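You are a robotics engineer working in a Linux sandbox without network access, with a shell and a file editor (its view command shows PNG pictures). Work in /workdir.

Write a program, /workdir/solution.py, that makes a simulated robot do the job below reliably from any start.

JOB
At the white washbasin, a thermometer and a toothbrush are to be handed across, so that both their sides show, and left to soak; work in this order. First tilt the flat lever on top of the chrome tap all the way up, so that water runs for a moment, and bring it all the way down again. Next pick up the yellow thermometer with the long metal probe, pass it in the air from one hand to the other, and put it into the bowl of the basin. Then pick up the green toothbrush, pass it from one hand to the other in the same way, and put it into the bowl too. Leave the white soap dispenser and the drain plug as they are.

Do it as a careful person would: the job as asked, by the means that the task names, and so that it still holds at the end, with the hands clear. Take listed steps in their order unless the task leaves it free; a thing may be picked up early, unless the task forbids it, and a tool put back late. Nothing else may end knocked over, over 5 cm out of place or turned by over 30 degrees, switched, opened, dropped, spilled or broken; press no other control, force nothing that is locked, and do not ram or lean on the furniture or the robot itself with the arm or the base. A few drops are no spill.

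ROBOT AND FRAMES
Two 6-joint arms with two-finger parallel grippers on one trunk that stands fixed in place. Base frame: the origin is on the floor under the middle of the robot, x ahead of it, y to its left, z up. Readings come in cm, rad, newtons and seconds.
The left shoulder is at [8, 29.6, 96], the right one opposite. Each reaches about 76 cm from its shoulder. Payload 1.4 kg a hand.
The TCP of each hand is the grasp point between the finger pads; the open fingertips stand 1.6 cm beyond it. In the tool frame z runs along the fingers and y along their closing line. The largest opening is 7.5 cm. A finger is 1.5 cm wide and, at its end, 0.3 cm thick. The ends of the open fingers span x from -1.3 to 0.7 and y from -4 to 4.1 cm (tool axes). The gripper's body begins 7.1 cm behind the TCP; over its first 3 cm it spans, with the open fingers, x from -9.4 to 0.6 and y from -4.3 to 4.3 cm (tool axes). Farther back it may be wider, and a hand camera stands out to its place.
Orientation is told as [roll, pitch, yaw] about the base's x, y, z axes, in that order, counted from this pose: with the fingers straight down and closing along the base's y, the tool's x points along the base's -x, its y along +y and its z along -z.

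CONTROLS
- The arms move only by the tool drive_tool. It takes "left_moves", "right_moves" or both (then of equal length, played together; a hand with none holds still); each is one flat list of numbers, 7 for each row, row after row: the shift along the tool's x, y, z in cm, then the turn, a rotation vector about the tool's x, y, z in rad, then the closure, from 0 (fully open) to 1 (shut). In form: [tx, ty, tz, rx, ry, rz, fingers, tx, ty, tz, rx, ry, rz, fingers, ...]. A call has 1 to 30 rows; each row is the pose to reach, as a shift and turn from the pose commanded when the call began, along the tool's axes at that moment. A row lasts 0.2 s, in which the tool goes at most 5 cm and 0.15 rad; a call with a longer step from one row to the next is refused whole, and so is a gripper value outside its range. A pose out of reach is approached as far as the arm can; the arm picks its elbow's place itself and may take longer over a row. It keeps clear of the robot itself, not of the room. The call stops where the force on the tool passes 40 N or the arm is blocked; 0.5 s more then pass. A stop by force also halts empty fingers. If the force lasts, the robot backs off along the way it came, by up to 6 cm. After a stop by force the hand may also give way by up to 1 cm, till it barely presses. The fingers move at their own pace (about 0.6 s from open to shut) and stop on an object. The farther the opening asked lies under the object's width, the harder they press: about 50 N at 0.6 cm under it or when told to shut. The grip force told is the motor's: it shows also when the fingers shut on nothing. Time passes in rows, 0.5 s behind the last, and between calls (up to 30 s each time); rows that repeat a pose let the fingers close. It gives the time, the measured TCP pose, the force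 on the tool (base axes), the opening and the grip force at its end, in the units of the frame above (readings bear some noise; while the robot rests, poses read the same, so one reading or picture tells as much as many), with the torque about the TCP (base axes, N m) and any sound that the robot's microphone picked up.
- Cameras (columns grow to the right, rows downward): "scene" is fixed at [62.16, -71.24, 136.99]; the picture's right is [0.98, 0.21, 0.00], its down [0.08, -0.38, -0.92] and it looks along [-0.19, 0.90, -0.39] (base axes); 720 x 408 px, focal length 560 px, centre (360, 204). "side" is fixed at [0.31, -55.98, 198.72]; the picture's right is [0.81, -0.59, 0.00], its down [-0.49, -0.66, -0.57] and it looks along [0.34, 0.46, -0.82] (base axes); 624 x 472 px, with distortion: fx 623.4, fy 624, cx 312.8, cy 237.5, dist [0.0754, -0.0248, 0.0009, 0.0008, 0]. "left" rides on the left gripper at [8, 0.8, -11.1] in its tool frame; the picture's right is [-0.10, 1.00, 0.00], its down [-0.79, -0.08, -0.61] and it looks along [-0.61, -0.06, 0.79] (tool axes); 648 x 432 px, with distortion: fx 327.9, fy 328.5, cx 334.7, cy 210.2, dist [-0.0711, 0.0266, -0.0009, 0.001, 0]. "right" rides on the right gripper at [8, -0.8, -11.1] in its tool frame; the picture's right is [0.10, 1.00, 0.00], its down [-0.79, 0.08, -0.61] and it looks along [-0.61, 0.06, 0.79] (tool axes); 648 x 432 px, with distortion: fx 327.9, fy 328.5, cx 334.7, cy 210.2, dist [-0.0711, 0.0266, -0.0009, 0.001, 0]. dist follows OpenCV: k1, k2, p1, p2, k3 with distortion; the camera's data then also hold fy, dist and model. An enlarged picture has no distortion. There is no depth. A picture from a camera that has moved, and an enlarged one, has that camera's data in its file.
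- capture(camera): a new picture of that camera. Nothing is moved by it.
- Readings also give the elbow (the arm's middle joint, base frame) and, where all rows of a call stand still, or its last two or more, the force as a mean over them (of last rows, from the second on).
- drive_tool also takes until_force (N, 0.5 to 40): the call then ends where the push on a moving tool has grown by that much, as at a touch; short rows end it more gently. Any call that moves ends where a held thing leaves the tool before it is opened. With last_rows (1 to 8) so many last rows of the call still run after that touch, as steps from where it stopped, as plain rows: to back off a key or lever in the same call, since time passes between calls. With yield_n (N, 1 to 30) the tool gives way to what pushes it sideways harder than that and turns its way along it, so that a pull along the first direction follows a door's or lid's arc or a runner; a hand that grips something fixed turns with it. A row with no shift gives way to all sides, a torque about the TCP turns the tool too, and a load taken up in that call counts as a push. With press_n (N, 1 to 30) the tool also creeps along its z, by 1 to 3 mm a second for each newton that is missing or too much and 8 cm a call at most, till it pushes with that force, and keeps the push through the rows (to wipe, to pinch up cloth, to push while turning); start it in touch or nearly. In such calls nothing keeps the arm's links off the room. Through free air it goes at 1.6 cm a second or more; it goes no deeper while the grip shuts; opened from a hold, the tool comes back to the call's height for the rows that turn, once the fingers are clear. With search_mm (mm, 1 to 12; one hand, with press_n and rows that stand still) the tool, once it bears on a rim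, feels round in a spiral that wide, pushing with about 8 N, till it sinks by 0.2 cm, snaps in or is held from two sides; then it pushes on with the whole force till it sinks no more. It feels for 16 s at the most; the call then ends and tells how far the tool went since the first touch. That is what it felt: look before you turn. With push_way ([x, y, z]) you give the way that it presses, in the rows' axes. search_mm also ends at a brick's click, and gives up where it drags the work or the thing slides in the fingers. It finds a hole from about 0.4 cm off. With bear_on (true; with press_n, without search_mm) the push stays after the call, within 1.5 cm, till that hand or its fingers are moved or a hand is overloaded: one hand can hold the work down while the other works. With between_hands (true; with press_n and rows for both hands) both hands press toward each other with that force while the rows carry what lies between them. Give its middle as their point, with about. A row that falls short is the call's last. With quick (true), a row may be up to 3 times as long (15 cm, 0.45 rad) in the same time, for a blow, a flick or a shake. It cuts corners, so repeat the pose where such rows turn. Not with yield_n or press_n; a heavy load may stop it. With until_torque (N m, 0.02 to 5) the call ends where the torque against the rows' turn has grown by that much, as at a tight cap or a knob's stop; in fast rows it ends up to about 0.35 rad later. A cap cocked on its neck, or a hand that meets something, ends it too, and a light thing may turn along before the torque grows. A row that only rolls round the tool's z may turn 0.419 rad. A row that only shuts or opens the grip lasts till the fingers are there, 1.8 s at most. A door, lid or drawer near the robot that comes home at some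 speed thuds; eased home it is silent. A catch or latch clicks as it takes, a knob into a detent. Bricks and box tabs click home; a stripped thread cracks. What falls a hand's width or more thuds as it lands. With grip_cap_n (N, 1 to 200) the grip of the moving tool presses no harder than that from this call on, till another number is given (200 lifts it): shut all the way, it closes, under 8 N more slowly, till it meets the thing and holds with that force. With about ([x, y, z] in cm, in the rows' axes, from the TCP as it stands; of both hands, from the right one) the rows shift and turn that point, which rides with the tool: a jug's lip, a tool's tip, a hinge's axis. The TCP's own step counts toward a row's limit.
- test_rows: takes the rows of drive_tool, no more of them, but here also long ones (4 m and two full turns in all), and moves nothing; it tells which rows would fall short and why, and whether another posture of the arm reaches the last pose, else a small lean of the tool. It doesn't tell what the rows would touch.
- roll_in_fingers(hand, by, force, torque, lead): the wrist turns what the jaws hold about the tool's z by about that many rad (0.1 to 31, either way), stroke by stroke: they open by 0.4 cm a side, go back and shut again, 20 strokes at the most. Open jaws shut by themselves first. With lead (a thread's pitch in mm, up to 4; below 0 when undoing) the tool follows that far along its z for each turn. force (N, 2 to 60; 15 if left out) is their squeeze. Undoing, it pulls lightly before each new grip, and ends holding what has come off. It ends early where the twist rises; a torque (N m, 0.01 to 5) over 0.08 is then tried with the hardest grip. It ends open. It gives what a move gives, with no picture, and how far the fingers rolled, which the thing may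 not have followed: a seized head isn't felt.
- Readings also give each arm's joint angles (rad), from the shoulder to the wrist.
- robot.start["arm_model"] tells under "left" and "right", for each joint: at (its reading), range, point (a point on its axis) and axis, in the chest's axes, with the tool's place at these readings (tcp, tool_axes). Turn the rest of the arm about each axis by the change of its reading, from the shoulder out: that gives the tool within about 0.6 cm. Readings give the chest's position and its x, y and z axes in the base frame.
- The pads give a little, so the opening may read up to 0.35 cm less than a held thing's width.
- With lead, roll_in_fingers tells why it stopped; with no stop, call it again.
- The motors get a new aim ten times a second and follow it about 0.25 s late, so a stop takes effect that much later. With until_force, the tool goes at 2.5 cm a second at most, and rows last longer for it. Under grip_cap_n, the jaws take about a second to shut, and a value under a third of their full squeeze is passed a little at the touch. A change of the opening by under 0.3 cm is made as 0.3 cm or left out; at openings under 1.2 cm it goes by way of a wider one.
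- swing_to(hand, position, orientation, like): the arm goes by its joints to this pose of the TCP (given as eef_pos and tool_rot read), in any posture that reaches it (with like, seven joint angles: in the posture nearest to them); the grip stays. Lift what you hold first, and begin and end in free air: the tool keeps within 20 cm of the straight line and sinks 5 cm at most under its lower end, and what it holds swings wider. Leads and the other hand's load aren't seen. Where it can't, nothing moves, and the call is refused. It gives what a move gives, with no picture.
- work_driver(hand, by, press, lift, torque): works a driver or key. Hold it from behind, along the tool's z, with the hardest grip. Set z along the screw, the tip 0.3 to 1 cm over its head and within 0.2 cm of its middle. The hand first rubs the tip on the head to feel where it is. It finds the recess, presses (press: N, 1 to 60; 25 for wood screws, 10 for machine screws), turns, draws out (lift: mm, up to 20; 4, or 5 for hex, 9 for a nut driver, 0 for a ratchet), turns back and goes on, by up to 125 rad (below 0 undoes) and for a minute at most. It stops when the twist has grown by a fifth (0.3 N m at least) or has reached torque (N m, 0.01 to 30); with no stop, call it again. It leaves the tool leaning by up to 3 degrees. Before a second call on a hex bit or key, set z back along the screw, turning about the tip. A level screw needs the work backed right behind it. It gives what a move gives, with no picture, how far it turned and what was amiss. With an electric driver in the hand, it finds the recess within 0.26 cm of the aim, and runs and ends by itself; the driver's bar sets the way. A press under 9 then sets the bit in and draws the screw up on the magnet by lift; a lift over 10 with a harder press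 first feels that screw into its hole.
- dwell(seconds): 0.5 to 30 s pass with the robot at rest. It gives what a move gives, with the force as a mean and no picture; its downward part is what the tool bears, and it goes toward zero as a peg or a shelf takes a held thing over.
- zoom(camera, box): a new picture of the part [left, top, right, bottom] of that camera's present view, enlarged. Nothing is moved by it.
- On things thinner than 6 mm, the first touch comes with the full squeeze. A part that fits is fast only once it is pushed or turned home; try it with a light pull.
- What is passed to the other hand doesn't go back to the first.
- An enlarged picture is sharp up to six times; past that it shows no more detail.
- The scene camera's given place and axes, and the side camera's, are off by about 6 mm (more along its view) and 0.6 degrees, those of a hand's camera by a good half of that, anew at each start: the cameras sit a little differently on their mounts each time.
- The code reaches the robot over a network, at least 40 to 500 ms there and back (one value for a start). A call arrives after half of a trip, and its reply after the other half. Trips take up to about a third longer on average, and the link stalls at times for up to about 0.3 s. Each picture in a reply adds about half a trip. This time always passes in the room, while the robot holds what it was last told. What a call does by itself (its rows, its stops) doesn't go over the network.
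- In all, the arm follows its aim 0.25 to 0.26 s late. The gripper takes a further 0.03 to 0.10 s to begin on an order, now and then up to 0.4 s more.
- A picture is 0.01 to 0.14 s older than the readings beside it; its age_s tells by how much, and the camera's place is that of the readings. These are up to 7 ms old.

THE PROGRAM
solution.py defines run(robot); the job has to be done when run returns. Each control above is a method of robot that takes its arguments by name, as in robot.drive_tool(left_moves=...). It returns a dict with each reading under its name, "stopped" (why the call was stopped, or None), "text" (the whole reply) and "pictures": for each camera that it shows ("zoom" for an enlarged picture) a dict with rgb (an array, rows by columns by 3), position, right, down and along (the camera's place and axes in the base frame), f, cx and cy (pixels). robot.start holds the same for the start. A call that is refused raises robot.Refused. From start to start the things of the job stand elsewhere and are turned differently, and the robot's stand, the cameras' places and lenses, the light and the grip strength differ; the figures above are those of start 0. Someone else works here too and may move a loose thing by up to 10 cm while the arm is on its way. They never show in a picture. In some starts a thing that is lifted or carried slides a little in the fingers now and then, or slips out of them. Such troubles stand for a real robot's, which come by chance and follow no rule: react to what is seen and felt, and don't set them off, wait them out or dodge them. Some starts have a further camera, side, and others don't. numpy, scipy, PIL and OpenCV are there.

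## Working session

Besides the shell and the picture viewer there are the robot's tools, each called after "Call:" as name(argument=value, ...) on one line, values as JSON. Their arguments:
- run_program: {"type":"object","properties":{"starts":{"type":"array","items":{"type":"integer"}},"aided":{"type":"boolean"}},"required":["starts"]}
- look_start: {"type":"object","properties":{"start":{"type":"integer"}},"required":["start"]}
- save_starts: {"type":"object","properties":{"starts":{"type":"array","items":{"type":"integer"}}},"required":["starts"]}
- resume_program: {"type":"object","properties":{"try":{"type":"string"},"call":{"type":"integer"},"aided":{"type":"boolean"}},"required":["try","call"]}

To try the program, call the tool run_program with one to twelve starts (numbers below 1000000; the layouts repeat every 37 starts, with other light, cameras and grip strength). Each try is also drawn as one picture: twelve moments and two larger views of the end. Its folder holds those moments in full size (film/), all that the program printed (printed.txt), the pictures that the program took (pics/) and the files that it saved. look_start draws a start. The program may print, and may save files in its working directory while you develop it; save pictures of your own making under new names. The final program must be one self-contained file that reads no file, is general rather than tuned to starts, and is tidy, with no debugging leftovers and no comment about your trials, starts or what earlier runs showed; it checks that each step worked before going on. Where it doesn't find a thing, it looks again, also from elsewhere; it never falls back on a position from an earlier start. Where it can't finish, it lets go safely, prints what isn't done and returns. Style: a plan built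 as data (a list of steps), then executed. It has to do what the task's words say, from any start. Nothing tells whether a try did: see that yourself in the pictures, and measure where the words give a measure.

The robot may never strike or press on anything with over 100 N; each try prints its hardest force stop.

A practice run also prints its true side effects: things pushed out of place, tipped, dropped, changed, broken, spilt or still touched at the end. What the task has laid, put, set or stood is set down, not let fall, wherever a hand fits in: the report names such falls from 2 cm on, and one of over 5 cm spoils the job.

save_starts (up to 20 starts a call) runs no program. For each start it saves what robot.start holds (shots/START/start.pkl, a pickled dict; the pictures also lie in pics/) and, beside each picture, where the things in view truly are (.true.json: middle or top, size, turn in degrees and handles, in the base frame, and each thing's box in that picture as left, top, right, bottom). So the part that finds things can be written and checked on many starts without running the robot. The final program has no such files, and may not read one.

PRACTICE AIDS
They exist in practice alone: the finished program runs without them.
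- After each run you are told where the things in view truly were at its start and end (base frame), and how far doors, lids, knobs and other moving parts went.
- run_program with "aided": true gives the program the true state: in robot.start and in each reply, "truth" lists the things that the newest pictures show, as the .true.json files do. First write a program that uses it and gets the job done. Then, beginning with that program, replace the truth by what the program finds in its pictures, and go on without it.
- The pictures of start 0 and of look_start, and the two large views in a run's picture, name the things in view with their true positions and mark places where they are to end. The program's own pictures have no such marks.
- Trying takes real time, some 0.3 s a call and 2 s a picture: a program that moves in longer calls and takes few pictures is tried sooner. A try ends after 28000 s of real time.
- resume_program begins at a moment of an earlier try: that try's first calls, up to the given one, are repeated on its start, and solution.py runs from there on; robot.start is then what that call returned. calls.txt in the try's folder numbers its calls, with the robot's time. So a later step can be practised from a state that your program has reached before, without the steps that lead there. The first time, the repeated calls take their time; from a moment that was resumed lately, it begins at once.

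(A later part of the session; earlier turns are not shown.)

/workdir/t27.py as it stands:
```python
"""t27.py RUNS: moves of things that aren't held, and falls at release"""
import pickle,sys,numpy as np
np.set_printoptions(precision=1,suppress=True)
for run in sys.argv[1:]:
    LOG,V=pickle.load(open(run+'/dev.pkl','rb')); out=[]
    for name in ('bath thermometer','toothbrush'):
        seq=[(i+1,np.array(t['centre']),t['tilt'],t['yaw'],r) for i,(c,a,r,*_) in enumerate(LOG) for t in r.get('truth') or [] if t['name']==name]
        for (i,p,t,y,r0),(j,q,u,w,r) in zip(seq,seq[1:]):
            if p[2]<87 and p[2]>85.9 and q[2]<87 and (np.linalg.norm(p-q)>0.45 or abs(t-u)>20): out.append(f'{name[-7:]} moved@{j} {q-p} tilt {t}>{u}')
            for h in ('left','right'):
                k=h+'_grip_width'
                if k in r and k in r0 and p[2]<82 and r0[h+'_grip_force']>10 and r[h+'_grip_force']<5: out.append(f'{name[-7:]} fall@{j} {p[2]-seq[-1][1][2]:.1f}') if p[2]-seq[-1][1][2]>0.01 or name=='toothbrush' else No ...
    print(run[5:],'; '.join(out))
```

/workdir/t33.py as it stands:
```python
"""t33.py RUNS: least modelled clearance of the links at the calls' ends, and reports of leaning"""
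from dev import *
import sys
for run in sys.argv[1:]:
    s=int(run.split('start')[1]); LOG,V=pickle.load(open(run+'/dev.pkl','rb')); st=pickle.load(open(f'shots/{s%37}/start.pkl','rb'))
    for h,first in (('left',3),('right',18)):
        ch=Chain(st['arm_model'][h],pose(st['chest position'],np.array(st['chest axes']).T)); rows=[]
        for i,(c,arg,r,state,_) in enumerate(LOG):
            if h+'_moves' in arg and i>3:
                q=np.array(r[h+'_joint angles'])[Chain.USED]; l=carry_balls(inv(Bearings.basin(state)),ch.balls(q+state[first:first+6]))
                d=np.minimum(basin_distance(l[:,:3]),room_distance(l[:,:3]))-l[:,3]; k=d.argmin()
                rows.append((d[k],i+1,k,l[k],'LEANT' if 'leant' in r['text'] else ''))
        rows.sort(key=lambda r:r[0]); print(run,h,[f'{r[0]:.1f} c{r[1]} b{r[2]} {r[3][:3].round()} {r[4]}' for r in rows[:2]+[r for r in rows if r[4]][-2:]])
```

Call:
run_program(starts=[145,147,150,153,156,159,162,165,168,171,174,177], aided=true)

```text
start 145: the program ran to its end; ended at 231 s after 90 calls; force stops 0; side effects: none; picture: runs/017_start145/film.png
truly, at the start (base frame, cm): basin tap lever middle [65.4, 1.8, 100.6], turned to -0.0 degrees (shut 0.0, open 28.0); bath thermometer middle [54.6, 14.8, 86.4], turned -49.0 degrees; washbasin middle [55.2, -8.9, 79.8], turned 45.0 degrees; toothbrush middle [50.9, 12.5, 86.6], turned -44.0 degrees; bath thermometer button middle [49.3, 20.9, 87.3], slid to -0.0 (shut 0.0, open 0.3); toilet roll middle [38.9, 28.3, 67.7], turned 45.0 degrees; washstand upper drawer middle [46.8, -17.2, 67.9], slid to 0.0 (shut 0.0, open 26.0); pop-up plug middle [55.5, -11.0, 77.7], slid to 0.0 (shut 0.0, open 1.4); flush plate small button middle [31.8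, 43.7, 103.8], slid to -0.0 (shut 0.0, open 0.3); flush plate large button middle [24.9, 50.5, 103.8], slid to -0.0 (shut 0.0, open 0.3); basin tap collar middle [66.6, 3.0, 98.9], turned to -0.0 degrees (shut -45.0, open 45.0)
truly, at the end (base frame, cm): basin tap lever middle [65.4, 1.7, 100.6], turned to 0.0 degrees (shut 0.0, open 28.0); bath thermometer middle [50.5, -15.9, 76.8], turned -57.0 degrees; washbasin middle [55.2, -8.9, 79.8], turned 45.0 degrees; toothbrush middle [49.4, -5.2, 76.7], turned -4.0 degrees; flush plate small button middle [31.8, 43.7, 103.8], slid to -0.0 (shut 0.0, open 0.3); toilet roll middle [38.9, 28.3, 67.7], turned 45.0 degrees; flush plate large button middle [24.9, 50.5, 103.8], slid to -0.0 (shut 0.0, open 0.3); bath thermometer button middle [46.1, -9.2, 76.1], slid to -0.0 (shut 0.0, open 0.3); pop-up plug middle [55.5, -11.0, 77.6], slid to 0.0 (shut 0.0, open 1.4); basin tap collar middle [66.6, 3.0, 98.9], turned to 0.3 degrees (shut -45.0, open 45.0); washstand upper drawer middle [46.8, -17.2, 67.9], slid to 0.0 (shut 0.0, open 26.0); white hand soap dispenser pump middle [87.3, -15.0, 102.7], slid to -0.0 (shut 0.0, open 1.4)
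truly, parts that move: basin tap lever turns from 0 (shut) to 28 (open) degrees: -0 at the start, -0 to 28 on the way, 0 at the end; bath thermometer button slides from 0 (shut) to 3 (open) mm: -0 at the start, -0 to -0 on the way, -0 at the end; washstand upper drawer slides from 0 (shut) to 260 (open) mm: 0 at the start, 0 to 0 on the way, 0 at the end; pop-up plug slides from 0 (shut) to 14 (open) mm: 0 at the start, 0 to 0 on the way, 0 at the end; flush plate small button slides from 0 (shut) to 3 (open) mm: -0 at the start, -0 to -0 on the way, -0 at the end; flush plate large button slides from 0 (shut) to 3 (open) mm: -0 at the start, -0 to -0 on the way, -0 at the end; basin tap collar turns from -45 (shut) to 45 (open) degrees: -0 at the start, -0 to 0.3 on the way, 0.3 at the end; white hand soap dispenser pump slides from 0 (shut) to 14 (open) mm: -0 at the start, -0 to -0 on the way, -0 at the end

start 147: the program ran to its end; ended at 309 s after 114 calls; force stops 0; side effects: none; picture: runs/017_start147/film.png
truly, at the start (base frame, cm): basin tap lever middle [65.4, 1.8, 100.6], turned to -0.0 degrees (shut 0.0, open 28.0); bath thermometer middle [56.9, 13.8, 86.3], turned 135.0 degrees; washbasin middle [55.2, -8.9, 79.8], turned 45.0 degrees; toothbrush middle [56.2, 8.6, 86.6], turned 136.0 degrees; toilet roll middle [38.9, 28.3, 67.7], turned 45.0 degrees; washstand upper drawer middle [46.8, -17.2, 67.9], slid to 0.0 (shut 0.0, open 26.0); flush plate small button middle [31.8, 43.7, 103.8], slid to -0.0 (shut 0.0, open 0.3); pop-up plug middle [55.5, -11.0, 77.7], slid to 0.0 (shut 0.0, open 1.4); bath thermometer button middle [62.6, 8.2, 87.3], slid to -0.0 (shut 0.0, open 0.3); flush plate large button middle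 [24.9, 50.5, 103.8], slid to -0.0 (shut 0.0, open 0.3); basin tap collar middle [66.6, 3.0, 98.9], turned to -0.0 degrees (shut -45.0, open 45.0)
truly, at the end (base frame, cm): basin tap lever middle [65.4, 1.8, 100.6], turned to -0.0 degrees (shut 0.0, open 28.0); bath thermometer middle [49.3, -14.6, 76.8], turned -58.0 degrees; washbasin middle [55.2, -8.9, 79.8], turned 45.0 degrees; toothbrush middle [45.6, -13.6, 76.8], turned 129.0 degrees; flush plate small button middle [31.8, 43.7, 103.8], slid to -0.0 (shut 0.0, open 0.3); flush plate large button middle [24.9, 50.5, 103.8], slid to -0.0 (shut 0.0, open 0.3); pop-up plug middle [55.5, -11.0, 77.6], slid to 0.0 (shut 0.0, open 1.4); basin tap collar middle [66.6, 3.0, 98.9], turned to 0.1 degrees (shut -45.0, open 45.0); washstand upper drawer middle [46.8, -17.2, 67.9], slid to 0.0 (shut 0.0, open 26.0); white hand soap dispenser pump middle [86.6, -14.0, 102.7], slid to -0.0 (shut 0.0, open 1.4)
truly, parts that move: basin tap lever turns from 0 (shut) to 28 (open) degrees: -0 at the start, -0 to 28 on the way, -0 at the end; washstand upper drawer slides from 0 (shut) to 260 (open) mm: 0 at the start, 0 to 0 on the way, 0 at the end; flush plate small button slides from 0 (shut) to 3 (open) mm: -0 at the start, -0 to -0 on the way, -0 at the end; pop-up plug slides from 0 (shut) to 14 (open) mm: 0 at the start, 0 to 0 on the way, 0 at the end; bath thermometer button slides from 0 (shut) to 3 (open) mm: -0 at the start, -0 to -0 on the way, -0 at the end; flush plate large button slides from 0 (shut) to 3 (open) mm: -0 at the start, -0 to -0 on the way, -0 at the end; basin tap collar turns from -45 (shut) to 45 (open) degrees: -0 at the start, -0 to 0.1 on the way, 0.1 at the end; white hand soap dispenser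 pump slides from 0 (shut) to 14 (open) mm: -0 at the start, -0 to -0 on the way, -0 at the end

start 150: the program ran to its end; ended at 258 s after 93 calls; force stops 0; side effects: none; picture: runs/017_start150/film.png
truly, at the start (base frame, cm): basin tap lever middle [65.4, 1.8, 100.6], turned to -0.0 degrees (shut 0.0, open 28.0); bath thermometer middle [58.0, 13.4, 86.3], turned 143.0 degrees; washbasin middle [55.2, -8.9, 79.8], turned 45.0 degrees; toothbrush middle [47.7, 15.2, 86.6], turned 135.0 degrees; toilet roll middle [38.9, 28.3, 67.7], turned 45.0 degrees; washstand upper drawer middle [46.8, -17.2, 67.9], slid to 0.0 (shut 0.0, open 26.0); pop-up plug middle [55.5, -11.0, 77.7], slid to 0.0 (shut 0.0, open 1.4); flush plate small button middle [31.8, 43.7, 103.8], slid to -0.0 (shut 0.0, open 0.3); bath thermometer button middle [64.5, 8.5, 87.2], slid to -0.0 (shut 0.0, open 0.3); flush plate large button middle [24.9, 50.5, 103.8], slid to -0.0 (shut 0.0, open 0.3); basin tap collar middle [66.6, 3.0, 98.9], turned to -0.0 degrees (shut -45.0, open 45.0)
truly, at the end (base frame, cm): basin tap lever middle [65.4, 1.8, 100.6], turned to -0.0 degrees (shut 0.0, open 28.0); bath thermometer middle [48.6, -14.7, 76.8], turned 134.0 degrees; washbasin middle [55.2, -8.9, 79.8], turned 45.0 degrees; toothbrush middle [46.0, -3.8, 77.4], turned -152.0 degrees; flush plate small button middle [31.8, 43.7, 103.8], slid to -0.0 (shut 0.0, open 0.3); toilet roll middle [38.9, 28.3, 67.7], turned 45.0 degrees; flush plate large button middle [24.9, 50.5, 103.8], slid to -0.0 (shut 0.0, open 0.3); bath thermometer button middle [54.2, -20.5, 76.3], slid to -0.0 (shut 0.0, open 0.3); pop-up plug middle [55.5, -11.0, 77.6], slid to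 0.01 (shut 0.0, open 1.4); basin tap collar middle [66.6, 3.0, 98.9], turned to 0.1 degrees (shut -45.0, open 45.0); washstand upper drawer middle [46.8, -17.2, 67.9], slid to 0.0 (shut 0.0, open 26.0); white hand soap dispenser pump middle [80.8, -8.0, 102.7], slid to -0.0 (shut 0.0, open 1.4); hand soap dispenser middle [80.0, -7.6, 92.9], turned 45.0 degrees
truly, parts that move: basin tap lever turns from 0 (shut) to 28 (open) degrees: -0 at the start, -0 to 28 on the way, -0 at the end; washstand upper drawer slides from 0 (shut) to 260 (open) mm: 0 at the start, 0 to 0 on the way, 0 at the end; pop-up plug slides from 0 (shut) to 14 (open) mm: 0 at the start, 0 to 0.1 on the way, 0.1 at the end; flush plate small button slides from 0 (shut) to 3 (open) mm: -0 at the start, -0 to -0 on the way, -0 at the end; bath thermometer button slides from 0 (shut) to 3 (open) mm: -0 at the start, -0 to -0 on the way, -0 at the end; flush plate large button slides from 0 (shut) to 3 (open) mm: -0 at the start, -0 to -0 on the way, -0 at the end; basin tap collar turns from -45 (shut) to 45 (open) degrees: -0 at the start, -0 to 0.1 on the way, 0.1 at the end; white hand soap dispenser pump slides from 0 (shut) to 14 (open) mm: -0 at the start, -0 to -0 on the way, -0 at the end

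start 153: the program ran to its end; ended at 276 s after 107 calls; force stops 0; side effects: none; picture: runs/017_start153/film.png
truly, at the start (base frame, cm): basin tap lever middle [65.4, 1.8, 100.6], turned to -0.0 degrees (shut 0.0, open 28.0); bath thermometer middle [60.1, 11.2, 86.3], turned -37.0 degrees; washbasin middle [55.2, -8.9, 79.8], turned 45.0 degrees; toothbrush middle [53.9, 9.0, 86.6], turned 135.0 degrees; bath thermometer button middle [53.7, 16.1, 87.3], slid to -0.0 (shut 0.0, open 0.3); toilet roll middle [38.9, 28.3, 67.7], turned 45.0 degrees; washstand upper drawer middle [46.8, -17.2, 67.9], slid to 0.0 (shut 0.0, open 26.0); pop-up plug middle [55.5, -11.0, 77.7], slid to 0.0 (shut 0.0, open 1.4); flush plate small button middle [31.8, 43.7, 103.8], slid to -0.0 (shut 0.0, open 0.3); flush plate large button middle [24.9, 50.5, 103.8], slid to -0.0 (shut 0.0, open 0.3); basin tap collar middle [66.6, 3.0, 98.9], turned to -0.0 degrees (shut -45.0, open 45.0)
truly, at the end (base frame, cm): basin tap lever middle [65.4, 1.8, 100.6], turned to -0.0 degrees (shut 0.0, open 28.0); bath thermometer middle [48.5, -12.2, 76.7], turned -45.0 degrees; washbasin middle [55.2, -8.9, 79.8], turned 45.0 degrees; toothbrush middle [48.1, -15.7, 76.7], turned 132.0 degrees; flush plate small button middle [31.8, 43.7, 103.8], slid to -0.0 (shut 0.0, open 0.3); toilet roll middle [38.9, 28.3, 67.7], turned 45.0 degrees; flush plate large button middle [24.9, 50.5, 103.8], slid to -0.0 (shut 0.0, open 0.3); pop-up plug middle [55.5, -11.0, 77.6], slid to 0.0 (shut 0.0, open 1.4); bath thermometer button middle [42.7, -6.6, 76.3], slid to -0.0 (shut 0.0, open 0.3); basin tap collar middle [66.6, 3.0, 98.9], turned to 0.0 degrees (shut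 -45.0, open 45.0); washstand upper drawer middle [46.8, -17.2, 67.9], slid to 0.0 (shut 0.0, open 26.0); white hand soap dispenser pump middle [87.1, -14.8, 102.7], slid to -0.0 (shut 0.0, open 1.4)
truly, parts that move: basin tap lever turns from 0 (shut) to 28 (open) degrees: -0 at the start, -0 to 28 on the way, -0 at the end; bath thermometer button slides from 0 (shut) to 3 (open) mm: -0 at the start, -0 to -0 on the way, -0 at the end; washstand upper drawer slides from 0 (shut) to 260 (open) mm: 0 at the start, 0 to 0 on the way, 0 at the end; pop-up plug slides from 0 (shut) to 14 (open) mm: 0 at the start, 0 to 0 on the way, 0 at the end; flush plate small button slides from 0 (shut) to 3 (open) mm: -0 at the start, -0 to -0 on the way, -0 at the end; flush plate large button slides from 0 (shut) to 3 (open) mm: -0 at the start, -0 to -0 on the way, -0 at the end; basin tap collar turns from -45 (shut) to 45 (open) degrees: -0 at the start, -0 to 0.1 on the way, 0 at the end; white hand soap dispenser pump slides from 0 (shut) to 14 (open) mm: -0 at the start, -0 to -0 on the way, -0 at the end

start 156: the program ran to its end; ended at 250 s after 93 calls; force stops 0; side effects: none; picture: runs/017_start156/film.png
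truly, at the start (base frame, cm): basin tap lever middle [68.9, -1.8, 100.6], turned to -0.0 degrees (shut 0.0, open 28.0); bath thermometer middle [58.5, 12.2, 86.3], turned 135.0 degrees; washbasin middle [58.8, -12.4, 79.8], turned 45.0 degrees; toothbrush middle [55.1, 7.8, 86.6], turned 135.0 degrees; toilet roll middle [42.4, 24.7, 67.7], turned 45.0 degrees; flush plate small button middle [35.3, 40.1, 103.8], slid to -0.0 (shut 0.0, open 0.3); washstand upper drawer middle [50.3, -20.8, 67.9], slid to 0.0 (shut 0.0, open 26.0); pop-up plug middle [59.0, -14.5, 77.7], slid to 0.0 (shut 0.0, open 1.4); flush plate large button middle [28.5, 47.0, 103.8], slid to -0.0 (shut 0.0, open 0.3); basin tap collar middle [70.1, -0.6, 98.9], turned to -0.0 degrees (shut -45.0, open 45.0)
truly, at the end (base frame, cm): basin tap lever middle [68.9, -1.8, 100.6], turned to -0.0 degrees (shut 0.0, open 28.0); bath thermometer middle [51.4, -18.4, 76.8], turned 135.0 degrees; washbasin middle [58.8, -12.4, 79.8], turned 45.0 degrees; toothbrush middle [48.2, -6.7, 77.6], turned -151.0 degrees; flush plate small button middle [35.3, 40.1, 103.8], slid to -0.0 (shut 0.0, open 0.3); flush plate large button middle [28.5, 47.0, 103.8], slid to -0.0 (shut 0.0, open 0.3); pop-up plug middle [59.0, -14.5, 77.6], slid to 0.01 (shut 0.0, open 1.4); basin tap collar middle [70.1, -0.6, 98.9], turned to 0.4 degrees (shut -45.0, open 45.0); washstand upper drawer middle [50.3, -20.8, 67.9], slid to 0.0 (shut 0.0, open 26.0); white hand soap dispenser pump middle [88.2, -15.4, 102.7], slid to -0.0 (shut 0.0, open 1.4); hand soap dispenser middle [87.4, -15.0, 92.9], turned 45.0 degrees
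truly, parts that move: basin tap lever turns from 0 (shut) to 28 (open) degrees: -0 at the start, -0 to 28 on the way, -0 at the end; flush plate small button slides from 0 (shut) to 3 (open) mm: -0 at the start, -0 to -0 on the way, -0 at the end; washstand upper drawer slides from 0 (shut) to 260 (open) mm: 0 at the start, 0 to 0 on the way, 0 at the end; pop-up plug slides from 0 (shut) to 14 (open) mm: 0 at the start, 0 to 0.1 on the way, 0.1 at the end; flush plate large button slides from 0 (shut) to 3 (open) mm: -0 at the start, -0 to -0 on the way, -0 at the end; basin tap collar turns from -45 (shut) to 45 (open) degrees: -0 at the start, -0 to 0.4 on the way, 0.4 at the end; bath thermometer button slides from 0 (shut) to 3 (open) mm: -0 at the start, -0 to -0 on the way, -0 at the end; white hand soap dispenser pump slides from 0 (shut) to 14 (open) mm: -0 at the start, -0 to -0 on the way, -0 at the end

start 159: the program ran to its end; ended at 260 s after 98 calls; force stops 0; side effects: none; picture: runs/017_start159/film.png
truly, at the start (base frame, cm): basin tap lever middle [68.9, -1.8, 100.6], turned to -0.0 degrees (shut 0.0, open 28.0); bath thermometer middle [56.3, 16.0, 86.3], turned -46.0 degrees; washbasin middle [58.8, -12.4, 79.8], turned 45.0 degrees; toothbrush middle [56.3, 6.6, 86.6], turned 135.0 degrees; bath thermometer button middle [50.8, 21.8, 87.2], slid to -0.0 (shut 0.0, open 0.3); toilet roll middle [42.4, 24.7, 67.7], turned 45.0 degrees; washstand upper drawer middle [50.3, -20.8, 67.9], slid to 0.0 (shut 0.0, open 26.0); pop-up plug middle [59.0, -14.5, 77.7], slid to 0.0 (shut 0.0, open 1.4); flush plate large button middle [28.5, 47.0, 103.8], slid to -0.0 (shut 0.0, open 0.3); basin tap collar middle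 [70.1, -0.6, 98.9], turned to -0.0 degrees (shut -45.0, open 45.0)
truly, at the end (base frame, cm): basin tap lever middle [68.9, -1.8, 100.6], turned to 0.0 degrees (shut 0.0, open 28.0); bath thermometer middle [55.8, -20.7, 76.8], turned -42.0 degrees; washbasin middle [58.8, -12.4, 79.8], turned 45.0 degrees; toothbrush middle [51.4, -19.7, 76.8], turned 137.0 degrees; flush plate small button middle [35.3, 40.1, 103.8], slid to -0.0 (shut 0.0, open 0.3); flush plate large button middle [28.5, 47.0, 103.8], slid to -0.0 (shut 0.0, open 0.3); pop-up plug middle [59.0, -14.5, 77.6], slid to 0.01 (shut 0.0, open 1.4); basin tap collar middle [70.1, -0.6, 98.9], turned to 0.1 degrees (shut -45.0, open 45.0); washstand upper drawer middle [50.3, -20.8, 67.9], slid to 0.0 (shut 0.0, open 26.0); white hand soap dispenser pump middle [89.4, -16.8, 102.7], slid to -0.0 (shut 0.0, open 1.4)
truly, parts that move: basin tap lever turns from 0 (shut) to 28 (open) degrees: -0 at the start, -0 to 28 on the way, 0 at the end; bath thermometer button slides from 0 (shut) to 3 (open) mm: -0 at the start, -0 to -0 on the way, -0 at the end; washstand upper drawer slides from 0 (shut) to 260 (open) mm: 0 at the start, 0 to 0 on the way, 0 at the end; pop-up plug slides from 0 (shut) to 14 (open) mm: 0 at the start, 0 to 0.1 on the way, 0.1 at the end; flush plate large button slides from 0 (shut) to 3 (open) mm: -0 at the start, -0 to -0 on the way, -0 at the end; basin tap collar turns from -45 (shut) to 45 (open) degrees: -0 at the start, -0 to 0.1 on the way, 0.1 at the end; flush plate small button slides from 0 (shut) to 3 (open) mm: -0 at the start, -0 to -0 on the way, -0 at the end; white hand soap dispenser pump slides from 0 (shut) to 14 (open) mm: -0 at the start, -0 to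 -0 on the way, -0 at the end

start 162: the program ran to its end; ended at 252 s after 95 calls; force stops 0; side effects: none; picture: runs/017_start162/film.png
truly, at the start (base frame, cm): basin tap lever middle [65.4, 1.8, 100.6], turned to -0.0 degrees (shut 0.0, open 28.0); bath thermometer middle [55.5, 18.0, 86.3], turned 130.0 degrees; washbasin middle [55.2, -8.9, 79.8], turned 45.0 degrees; toothbrush middle [54.1, 8.9, 86.6], turned 135.0 degrees; toilet roll middle [38.9, 28.3, 67.7], turned 45.0 degrees; bath thermometer button middle [60.7, 11.8, 87.3], slid to -0.0 (shut 0.0, open 0.3); washstand upper drawer middle [46.8, -17.2, 67.9], slid to 0.0 (shut 0.0, open 26.0); flush plate small button middle [31.8, 43.7, 103.8], slid to -0.0 (shut 0.0, open 0.3); pop-up plug middle [55.5, -11.0, 77.7], slid to 0.0 (shut 0.0, open 1.4); flush plate large button middle [24.9, 50.5, 103.8], slid to -0.0 (shut 0.0, open 0.3); basin tap collar middle [66.6, 3.0, 98.9], turned to -0.0 degrees (shut -45.0, open 45.0)
truly, at the end (base frame, cm): basin tap lever middle [65.4, 1.8, 100.6], turned to -0.0 degrees (shut 0.0, open 28.0); bath thermometer middle [49.4, -14.6, 76.8], turned -59.0 degrees; washbasin middle [55.2, -8.9, 79.8], turned 45.0 degrees; toothbrush middle [46.6, -14.2, 76.8], turned -49.0 degrees; flush plate small button middle [31.8, 43.7, 103.8], slid to -0.0 (shut 0.0, open 0.3); toilet roll middle [38.9, 28.3, 67.7], turned 45.0 degrees; flush plate large button middle [24.9, 50.5, 103.8], slid to -0.0 (shut 0.0, open 0.3); pop-up plug middle [55.5, -11.0, 77.6], slid to 0.0 (shut 0.0, open 1.4); bath thermometer button middle [45.2, -7.7, 76.1], slid to -0.0 (shut 0.0, open 0.3); basin tap collar middle [66.6, 3.0, 98.9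], turned to 0.2 degrees (shut -45.0, open 45.0); washstand upper drawer middle [46.8, -17.2, 67.9], slid to 0.0 (shut 0.0, open 26.0); white hand soap dispenser pump middle [87.3, -14.9, 102.7], slid to -0.0 (shut 0.0, open 1.4)
truly, parts that move: basin tap lever turns from 0 (shut) to 28 (open) degrees: -0 at the start, -0 to 28 on the way, -0 at the end; bath thermometer button slides from 0 (shut) to 3 (open) mm: -0 at the start, -0 to -0 on the way, -0 at the end; washstand upper drawer slides from 0 (shut) to 260 (open) mm: 0 at the start, 0 to 0 on the way, 0 at the end; flush plate small button slides from 0 (shut) to 3 (open) mm: -0 at the start, -0 to -0 on the way, -0 at the end; pop-up plug slides from 0 (shut) to 14 (open) mm: 0 at the start, 0 to 0 on the way, 0 at the end; flush plate large button slides from 0 (shut) to 3 (open) mm: -0 at the start, -0 to -0 on the way, -0 at the end; basin tap collar turns from -45 (shut) to 45 (open) degrees: -0 at the start, -0 to 0.2 on the way, 0.2 at the end; white hand soap dispenser pump slides from 0 (shut) to 14 (open) mm: -0 at the start, -0 to -0 on the way, -0 at the end

start 165: the program ran to its end; ended at 287 s after 101 calls; force stops 0; side effects: none; picture: runs/017_start165/film.png
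truly, at the start (base frame, cm): basin tap lever middle [65.4, 1.8, 100.6], turned to -0.0 degrees (shut 0.0, open 28.0); bath thermometer middle [56.9, 14.5, 86.3], turned -61.0 degrees; washbasin middle [55.2, -8.9, 79.8], turned 45.0 degrees; toothbrush middle [51.5, 11.4, 86.6], turned 135.0 degrees; bath thermometer button middle [53.1, 21.6, 87.2], slid to -0.0 (shut 0.0, open 0.3); toilet roll middle [38.9, 28.3, 67.7], turned 45.0 degrees; washstand upper drawer middle [46.8, -17.2, 67.9], slid to 0.0 (shut 0.0, open 26.0); flush plate small button middle [31.8, 43.7, 103.8], slid to -0.0 (shut 0.0, open 0.3); pop-up plug middle [55.5, -11.0, 77.7], slid to 0.0 (shut 0.0, open 1.4); flush plate large button middle [24.9, 50.5, 103.8], slid to -0.0 (shut 0.0, open 0.3); basin tap collar middle [66.6, 3.0, 98.9], turned to -0.0 degrees (shut -45.0, open 45.0)
truly, at the end (base frame, cm): basin tap lever middle [65.4, 1.8, 100.6], turned to 0.0 degrees (shut 0.0, open 28.0); bath thermometer middle [50.2, -16.2, 76.8], turned -45.0 degrees; washbasin middle [55.2, -8.9, 79.8], turned 45.0 degrees; toothbrush middle [46.4, -3.9, 77.2], turned -166.0 degrees; flush plate small button middle [31.8, 43.7, 103.8], slid to -0.0 (shut 0.0, open 0.3); toilet roll middle [38.9, 28.3, 67.7], turned 45.0 degrees; bath thermometer button middle [44.4, -10.6, 76.2], slid to -0.0 (shut 0.0, open 0.3); flush plate large button middle [24.9, 50.5, 103.8], slid to -0.0 (shut 0.0, open 0.3); pop-up plug middle [55.5, -11.0, 77.6], slid to 0.0 (shut 0.0, open 1.4); basin tap collar middle [66.6, 3.0, 98.9], turned to 0.2 degrees (shut -45.0, open 45.0); washstand upper drawer middle [46.8, -17.2, 67.9], slid to 0.0 (shut 0.0, open 26.0); white hand soap dispenser pump middle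 [84.6, -11.8, 102.7], slid to -0.0 (shut 0.0, open 1.4); hand soap dispenser middle [83.8, -11.4, 92.9], turned 45.0 degrees
truly, parts that move: basin tap lever turns from 0 (shut) to 28 (open) degrees: -0 at the start, -0 to 28 on the way, 0 at the end; bath thermometer button slides from 0 (shut) to 3 (open) mm: -0 at the start, -0 to -0 on the way, -0 at the end; washstand upper drawer slides from 0 (shut) to 260 (open) mm: 0 at the start, 0 to 0 on the way, 0 at the end; flush plate small button slides from 0 (shut) to 3 (open) mm: -0 at the start, -0 to -0 on the way, -0 at the end; pop-up plug slides from 0 (shut) to 14 (open) mm: 0 at the start, 0 to 0 on the way, 0 at the end; flush plate large button slides from 0 (shut) to 3 (open) mm: -0 at the start, -0 to -0 on the way, -0 at the end; basin tap collar turns from -45 (shut) to 45 (open) degrees: -0 at the start, -0 to 0.2 on the way, 0.2 at the end; white hand soap dispenser pump slides from 0 (shut) to 14 (open) mm: -0 at the start, -0 to -0 on the way, -0 at the end

start 168: the program ran to its end; ended at 235 s after 90 calls; force stops 0; side effects: none; picture: runs/017_start168/film.png
truly, at the start (base frame, cm): basin tap lever middle [65.4, 1.8, 100.6], turned to -0.0 degrees (shut 0.0, open 28.0); bath thermometer middle [55.6, 17.1, 86.3], turned -36.0 degrees; washbasin middle [55.2, -8.9, 79.8], turned 45.0 degrees; toothbrush middle [48.3, 14.7, 86.6], turned 135.0 degrees; bath thermometer button middle [49.1, 21.8, 87.3], slid to -0.0 (shut 0.0, open 0.3); toilet roll middle [38.9, 28.3, 67.7], turned 45.0 degrees; washstand upper drawer middle [46.8, -17.2, 67.9], slid to 0.0 (shut 0.0, open 26.0); flush plate small button middle [31.8, 43.7, 103.8], slid to -0.0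 (shut 0.0, open 0.3); pop-up plug middle [55.5, -11.0, 77.7], slid to 0.0 (shut 0.0, open 1.4); flush plate large button middle [24.9, 50.5, 103.8], slid to -0.0 (shut 0.0, open 0.3); basin tap collar middle [66.6, 3.0, 98.9], turned to -0.0 degrees (shut -45.0, open 45.0)
truly, at the end (base frame, cm): basin tap lever middle [65.4, 1.8, 100.6], turned to 0.0 degrees (shut 0.0, open 28.0); bath thermometer middle [47.9, -13.4, 76.8], turned -44.0 degrees; washbasin middle [55.2, -8.9, 79.8], turned 45.0 degrees; toothbrush middle [47.8, -16.2, 76.9], turned 135.0 degrees; flush plate small button middle [31.8, 43.7, 103.8], slid to -0.0 (shut 0.0, open 0.3); toilet roll middle [38.9, 28.3, 67.7], turned 45.0 degrees; flush plate large button middle [24.9, 50.5, 103.8], slid to -0.0 (shut 0.0, open 0.3); bath thermometer button middle [42.1, -7.8, 76.3], slid to -0.0 (shut 0.0, open 0.3); pop-up plug middle [55.5, -11.0, 77.6], slid to 0.0 (shut 0.0, open 1.4); basin tap collar middle [66.6, 3.0, 98.9], turned to 0.1 degrees (shut -45.0, open 45.0); washstand upper drawer middle [46.8, -17.2, 67.9], slid to 0.0 (shut 0.0, open 26.0); white hand soap dispenser pump middle [81.4, -8.6, 102.7], slid to -0.0 (shut 0.0, open 1.4); hand soap dispenser middle [80.5, -8.1, 92.9], turned 45.0 degrees
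truly, parts that move: basin tap lever turns from 0 (shut) to 28 (open) degrees: -0 at the start, -0 to 28 on the way, 0 at the end; bath thermometer button slides from 0 (shut) to 3 (open) mm: -0 at the start, -0 to -0 on the way, -0 at the end; washstand upper drawer slides from 0 (shut) to 260 (open) mm: 0 at the start, 0 to 0 on the way, 0 at the end; flush plate small button slides from 0 (shut) to 3 (open) mm: -0 at the start, -0 to -0 on the way, -0 at the end; pop-up plug slides from 0 (shut) to 14 (open) mm: 0 at the start, 0 to 0 on the way, 0 at the end; flush plate large button slides from 0 (shut) to 3 (open) mm: -0 at the start, -0 to -0 on the way, -0 at the end; basin tap collar turns from -45 (shut) to 45 (open) degrees: -0 at the start, -0 to 0.1 on the way, 0.1 at the end; white hand soap dispenser pump slides from 0 (shut) to 14 (open) mm: -0 at the start, -0 to -0 on the way, -0 at the end

start 171: the program ran to its end; ended at 234 s after 93 calls; force stops 0; side effects: none; picture: runs/017_start171/film.png
truly, at the start (base frame, cm): basin tap lever middle [65.4, 1.8, 100.6], turned to -0.0 degrees (shut 0.0, open 28.0); bath thermometer middle [56.0, 12.0, 86.4], turned -48.0 degrees; washbasin middle [55.2, -8.9, 79.8], turned 45.0 degrees; toothbrush middle [42.2, 16.1, 86.5], turned 50.0 degrees; bath thermometer button middle [50.7, 18.0, 87.3], slid to -0.0 (shut 0.0, open 0.3); toilet roll middle [38.9, 28.3, 67.7], turned 45.0 degrees; washstand upper drawer middle [46.8, -17.2, 67.9], slid to 0.0 (shut 0.0, open 26.0); flush plate small button middle [31.8, 43.7, 103.8], slid to -0.0 (shut 0.0, open 0.3); pop-up plug middle [55.5, -11.0, 77.7], slid to 0.0 (shut 0.0, open 1.4); flush plate large button middle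 [24.9, 50.5, 103.8], slid to -0.0 (shut 0.0, open 0.3); basin tap collar middle [66.6, 3.0, 98.9], turned to -0.0 degrees (shut -45.0, open 45.0)
truly, at the end (base frame, cm): basin tap lever middle [65.4, 1.8, 100.6], turned to -0.0 degrees (shut 0.0, open 28.0); bath thermometer middle [47.4, -14.1, 76.8], turned -45.0 degrees; washbasin middle [55.2, -8.9, 79.8], turned 45.0 degrees; toothbrush middle [49.5, -4.4, 76.9], turned -2.0 degrees; flush plate small button middle [31.8, 43.7, 103.8], slid to -0.0 (shut 0.0, open 0.3); toilet roll middle [38.9, 28.3, 67.7], turned 45.0 degrees; flush plate large button middle [24.9, 50.5, 103.8], slid to -0.0 (shut 0.0, open 0.3); bath thermometer button middle [41.6, -8.4, 76.4], slid to -0.0 (shut 0.0, open 0.3); pop-up plug middle [55.5, -11.0, 77.6], slid to 0.0 (shut 0.0, open 1.4); basin tap collar middle [66.6, 3.0, 98.9], turned to -0.0 degrees (shut -45.0, open 45.0); washstand upper drawer middle [46.8, -17.2, 67.9], slid to 0.0 (shut 0.0, open 26.0); white hand soap dispenser pump middle [80.9, -8.1, 102.7], slid to -0.0 (shut 0.0, open 1.4); hand soap dispenser middle [80.1, -7.7, 92.9], turned 45.0 degrees
truly, parts that move: basin tap lever turns from 0 (shut) to 28 (open) degrees: -0 at the start, -0 to 28 on the way, -0 at the end; bath thermometer button slides from 0 (shut) to 3 (open) mm: -0 at the start, -0 to -0 on the way, -0 at the end; washstand upper drawer slides from 0 (shut) to 260 (open) mm: 0 at the start, 0 to 0 on the way, 0 at the end; flush plate small button slides from 0 (shut) to 3 (open) mm: -0 at the start, -0 to -0 on the way, -0 at the end; pop-up plug slides from 0 (shut) to 14 (open) mm: 0 at the start, 0 to 0 on the way, 0 at the end; flush plate large button slides from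 0 (shut) to 3 (open) mm: -0 at the start, -0 to -0 on the way, -0 at the end; basin tap collar turns from -45 (shut) to 45 (open) degrees: -0 at the start, -0 to 0.2 on the way, -0 at the end; white hand soap dispenser pump slides from 0 (shut) to 14 (open) mm: -0 at the start, -0 to -0 on the way, -0 at the end

start 174: the program ran to its end; ended at 270 s after 94 calls; force stops 0; side effects: none; picture: runs/017_start174/film.png
truly, at the start (base frame, cm): basin tap lever middle [65.4, 1.8, 100.6], turned to -0.0 degrees (shut 0.0, open 28.0); bath thermometer middle [56.9, 11.9, 86.4], turned -42.0 degrees; washbasin middle [55.2, -8.9, 79.8], turned 45.0 degrees; toothbrush middle [47.8, 15.2, 86.6], turned 135.0 degrees; bath thermometer button middle [50.9, 17.2, 87.3], slid to -0.0 (shut 0.0, open 0.3); toilet roll middle [38.9, 28.3, 67.7], turned 45.0 degrees; washstand upper drawer middle [46.8, -17.2, 67.9], slid to 0.0 (shut 0.0, open 26.0); flush plate small button middle [31.8, 43.7, 103.8], slid to -0.0 (shut 0.0, open 0.3); pop-up plug middle [55.5, -11.0, 77.7], slid to 0.0 (shut 0.0, open 1.4); flush plate large button middle [24.9, 50.5, 103.8], slid to -0.0 (shut 0.0, open 0.3); basin tap collar middle [66.6, 3.0, 98.9], turned to -0.0 degrees (shut -45.0, open 45.0)
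truly, at the end (base frame, cm): basin tap lever middle [65.4, 1.8, 100.6], turned to -0.0 degrees (shut 0.0, open 28.0); bath thermometer middle [47.5, -13.7, 76.8], turned -45.0 degrees; washbasin middle [55.2, -8.9, 79.8], turned 45.0 degrees; toothbrush middle [49.1, -17.5, 76.9], turned 139.0 degrees; flush plate small button middle [31.8, 43.7, 103.8], slid to -0.0 (shut 0.0, open 0.3); toilet roll middle [38.9, 28.3, 67.7], turned 45.0 degrees; flush plate large button middle [24.9, 50.5, 103.8], slid to -0.0 (shut 0.0, open 0.3); bath thermometer button middle [41.8, -8.0, 76.3], slid to -0.0 (shut 0.0, open 0.3); pop-up plug middle [55.5, -11.0, 77.6], slid to 0.01 (shut 0.0, open 1.4); basin tap collar middle [66.6, 3.0, 98.9], turned to -0.1 degrees (shut -45.0, open 45.0); washstand upper drawer middle [46.8, -17.2, 67.9], slid to 0.0 (shut 0.0, open 26.0); white hand soap dispenser pump middle [80.9, -8.1, 102.7], slid to -0.0 (shut 0.0, open 1.4); hand soap dispenser middle [80.1, -7.6, 92.9], turned 45.0 degrees
truly, parts that move: basin tap lever turns from 0 (shut) to 28 (open) degrees: -0 at the start, -0 to 28 on the way, -0 at the end; bath thermometer button slides from 0 (shut) to 3 (open) mm: -0 at the start, -0 to -0 on the way, -0 at the end; washstand upper drawer slides from 0 (shut) to 260 (open) mm: 0 at the start, 0 to 0 on the way, 0 at the end; flush plate small button slides from 0 (shut) to 3 (open) mm: -0 at the start, -0 to -0 on the way, -0 at the end; pop-up plug slides from 0 (shut) to 14 (open) mm: 0 at the start, 0 to 0.1 on the way, 0.1 at the end; flush plate large button slides from 0 (shut) to 3 (open) mm: -0 at the start, -0 to -0 on the way, -0 at the end; basin tap collar turns from -45 (shut) to 45 (open) degrees: -0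 at the start, -0.1 to 0.1 on the way, -0.1 at the end; white hand soap dispenser pump slides from 0 (shut) to 14 (open) mm: -0 at the start, -0 to -0 on the way, -0 at the end

start 177: the program ran to its end; ended at 276 s after 97 calls; force stops 0; side effects: none; picture: runs/017_start177/film.png
truly, at the start (base frame, cm): basin tap lever middle [65.4, 1.8, 100.6], turned to -0.0 degrees (shut 0.0, open 28.0); bath thermometer middle [55.2, 15.5, 86.3], turned 135.0 degrees; washbasin middle [55.2, -8.9, 79.8], turned 45.0 degrees; toothbrush middle [51.8, 11.1, 86.6], turned 135.0 degrees; toilet roll middle [38.9, 28.3, 67.7], turned 45.0 degrees; washstand upper drawer middle [46.8, -17.2, 67.9], slid to 0.0 (shut 0.0, open 26.0); bath thermometer button middle [60.9, 9.8, 87.3], slid to -0.0 (shut 0.0, open 0.3); pop-up plug middle [55.5, -11.0, 77.7], slid to 0.0 (shut 0.0, open 1.4); flush plate small button middle [31.8, 43.7, 103.8], slid to -0.0 (shut 0.0, open 0.3); flush plate large button middle [24.9, 50.5, 103.8], slid to -0.0 (shut 0.0, open 0.3); basin tap collar middle [66.6, 3.0, 98.9], turned to -0.0 degrees (shut -45.0, open 45.0)
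truly, at the end (base frame, cm): basin tap lever middle [65.4, 1.8, 100.6], turned to -0.0 degrees (shut 0.0, open 28.0); bath thermometer middle [49.4, -15.6, 76.8], turned 147.0 degrees; washbasin middle [55.2, -8.9, 79.8], turned 45.0 degrees; toothbrush middle [46.4, -3.8, 77.4], turned -152.0 degrees; flush plate small button middle [31.8, 43.7, 103.8], slid to -0.0 (shut 0.0, open 0.3); toilet roll middle [38.9, 28.3, 67.7], turned 45.0 degrees; flush plate large button middle [24.9, 50.5, 103.8], slid to -0.0 (shut 0.0, open 0.3); pop-up plug middle [55.5, -11.0, 77.6], slid to 0.01 (shut 0.0, open 1.4); bath thermometer button middle [56.2, -20.1, 76.2], slid to -0.0 (shut 0.0, open 0.3); basin tap collar middle [66.6, 3.0, 98.9], turned to -0.0 degrees (shut -45.0, open 45.0); washstand upper drawer middle [46.8, -17.2, 67.9], slid to 0.0 (shut 0.0, open 26.0); white hand soap dispenser pump middle [84.9, -12.1, 102.7], slid to -0.0 (shut 0.0, open 1.4); hand soap dispenser middle [84.1, -11.7, 92.9], turned 45.0 degrees
truly, parts that move: basin tap lever turns from 0 (shut) to 28 (open) degrees: -0 at the start, -0 to 28 on the way, -0 at the end; washstand upper drawer slides from 0 (shut) to 260 (open) mm: 0 at the start, 0 to 0 on the way, 0 at the end; bath thermometer button slides from 0 (shut) to 3 (open) mm: -0 at the start, -0 to -0 on the way, -0 at the end; pop-up plug slides from 0 (shut) to 14 (open) mm: 0 at the start, 0 to 0.1 on the way, 0.1 at the end; flush plate small button slides from 0 (shut) to 3 (open) mm: -0 at the start, -0 to -0 on the way, -0 at the end; flush plate large button slides from 0 (shut) to 3 (open) mm: -0 at the start, -0 to -0 on the way, -0 at the end; basin tap collar turns from -45 (shut) to 45 (open) degrees: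 -0 at the start, -0 to 0.2 on the way, -0 at the end; white hand soap dispenser pump slides from 0 (shut) to 14 (open) mm: -0 at the start, -0 to -0 on the way, -0 at the end
```

```bash
cd /workdir && for d in runs/017_*; do echo "== $d"; grep -E "!|FAIL|RAISE|False|None" $d/dbg.txt | cut -c1-220; cat $d/printed.txt | head -3; done; python3 t27.py runs/017_* 2>&1 | cut -c1-200 | head -80; python3 t33.py runs/017_* | cut -c1-200
```

```text
== runs/017_start145
== runs/017_start147
   ! 32 stopped in row 7 (left hand): the held thing left the tool; the commanded pose is now the measured one ['stopped in row 7 (left hand): the held thing left the tool; the commanded pose is now the measured one']
  RAISED Setback('the thermometer slipped out of the fingers') 
  close_in left False
  close_in left False
  close_in left False
== runs/017_start150
  close_in left False
== runs/017_start153
   ! 30 stopped in row 6 (left hand): the held thing left the tool; the commanded pose is now the measured one ['stopped in row 6 (left hand): the held thing left the tool; the commanded pose is now the measured one']
  RAISED Setback('the thermometer slipped out of the fingers') 
== runs/017_start156
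== runs/017_start159
  close_in left False
== runs/017_start162
  close_in left False
== runs/017_start165
== runs/017_start168
== runs/017_start171
== runs/017_start174
== runs/017_start177
017_start145 mometer fall@51 0.7; thbrush moved@64 [0.5 0.4 0. ] tilt 0>3; thbrush fall@86 0.5
017_start147 mometer fall@72 1.2; thbrush moved@32 [0.3 0.3 0. ] tilt 0>34; thbrush moved@46 [ 0.  -0.2 -0.3] tilt 34>100; thbrush moved@87 [-0.3 -0.4  0.1] tilt 100>95; thbrush fall@110 0.8
017_start150 mometer moved@23 [-4.7  5.1  0. ] tilt 2>2; mometer fall@54 0.7; thbrush fall@89 0.3
017_start153 mometer moved@30 [-1.2  0.4  0. ] tilt 3>1; mometer fall@65 0.4; thbrush moved@77 [0. 0. 0.] tilt 0>29; thbrush fall@103 0.5
017_start156 mometer fall@53 0.5; thbrush moved@65 [-0.3 -0.4  0.1] tilt 0>3; thbrush fall@89 0.4
017_start159 mometer moved@22 [-1.4 -3.1  0.2] tilt 1>2; mometer fall@59 1.1; thbrush fall@94 0.8
017_start162 mometer fall@53 0.8; thbrush fall@91 0.9
017_start165 mometer fall@55 0.6; thbrush moved@68 [-0.4 -0.5  0.1] tilt 0>5; thbrush fall@97 0.3
017_start168 mometer moved@30 [0.3 0.  0.4] tilt 1>11; mometer fall@53 0.4; thbrush fall@86 0.7
017_start171 mometer moved@31 [0.9 1.1 0.1] tilt 1>6; mometer fall@54 0.2; thbrush moved@67 [ 1.1 -0.8  0.1] tilt 1>9; thbrush fall@89 0.3
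017_start174 mometer fall@54 0.7; thbrush fall@90 0.8
017_start177 mometer fall@55 1.5; thbrush fall@93 0.4
runs/017_start145 left ['1.4 c26 b15 [  0.  21. 107.] ', '1.4 c27 b15 [  0.  21. 107.] ']
runs/017_start145 right ['2.9 c49 b15 [-15.   9.  96.] ', '3.0 c51 b15 [-15.   9.  94.] ']
runs/017_start147 left ['1.4 c37 b11 [ -5.  19. 117.] ', '1.5 c42 b10 [ -6.  23. 117.] ']
runs/017_start147 right ['1.9 c101 b11 [-39.  -1.  92.] ', '2.1 c67 b15 [-20.  -5.  98.] ']
runs/017_start150 left ['1.4 c30 b15 [  0.  17. 107.] ', '1.4 c29 b15 [  0.  17. 108.] ']
runs/017_start150 right ['2.0 c88 b15 [-12.   8.  99.] ', '2.0 c89 b15 [-12.   8.  99.] ']
runs/017_start153 left ['1.6 c27 b15 [  0.  21. 107.] ', '1.6 c28 b15 [ -0.  21. 107.] ']
runs/017_start153 right ['1.8 c64 b15 [-17.   7.  96.] ', '1.8 c65 b15 [-17.   7.  96.] ']
runs/017_start156 left ['1.5 c26 b15 [  0.  15. 107.] ', '1.6 c27 b15 [  0.  14. 107.] ']
runs/017_start156 right ['3.2 c49 b15 [-20.  -6.  99.] ', '3.2 c51 b15 [-20.  -6. 100.] ']
runs/017_start159 left ['0.8 c29 b15 [  1.  21. 107.] ', '0.8 c26 b15 [  1.  23. 110.] ']
runs/017_start159 right ['4.0 c59 b15 [-19.   9.  96.] ', '4.1 c58 b15 [-19.   9.  96.] ']
runs/017_start162 left ['1.6 c58 b15 [ -0.  18. 112.] ', '1.9 c22 b10 [ -7.  24. 117.] ']
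runs/017_start162 right ['1.7 c53 b15 [-19.  -5.  94.] ', '1.8 c52 b15 [-20.  -5.  94.] ']
runs/017_start165 left ['0.9 c22 b10 [ -7.  26. 118.] ', '1.5 c28 b15 [  0.  13. 106.] ']
runs/017_start165 right ['1.8 c97 b15 [-13.   8.  98.] ', '2.0 c96 b15 [-13.   8.  98.] ']
runs/017_start168 left ['1.3 c30 b15 [  0.  27. 107.] ', '1.4 c29 b15 [  0.  27. 107.] ']
runs/017_start168 right ['2.4 c51 b15 [-19.   7.  98.] ', '2.7 c52 b15 [-19.   7.  97.] ']
runs/017_start171 left ['0.9 c31 b15 [  1.  22. 107.] ', '1.0 c30 b15 [  1.  22. 107.] ']
runs/017_start171 right ['2.5 c52 b15 [-19.   7.  99.] ', '2.5 c40 b11 [-39.  -1.  92.] ']
runs/017_start174 left ['1.6 c27 b15 [  0.  22. 107.] ', '1.6 c26 b15 [ -0.  22. 108.] ']
runs/017_start174 right ['1.9 c51 b15 [-18.   6.  99.] ', '2.1 c52 b15 [-19.   6.  98.] ']
runs/017_start177 left ['1.4 c29 b15 [  0.  11. 108.] ', '1.4 c30 b15 [  0.  11. 108.] ']
runs/017_start177 right ['1.6 c54 b15 [-20.  -3.  97.] ', '1.6 c55 b15 [-20.  -3.  97.] ']
```

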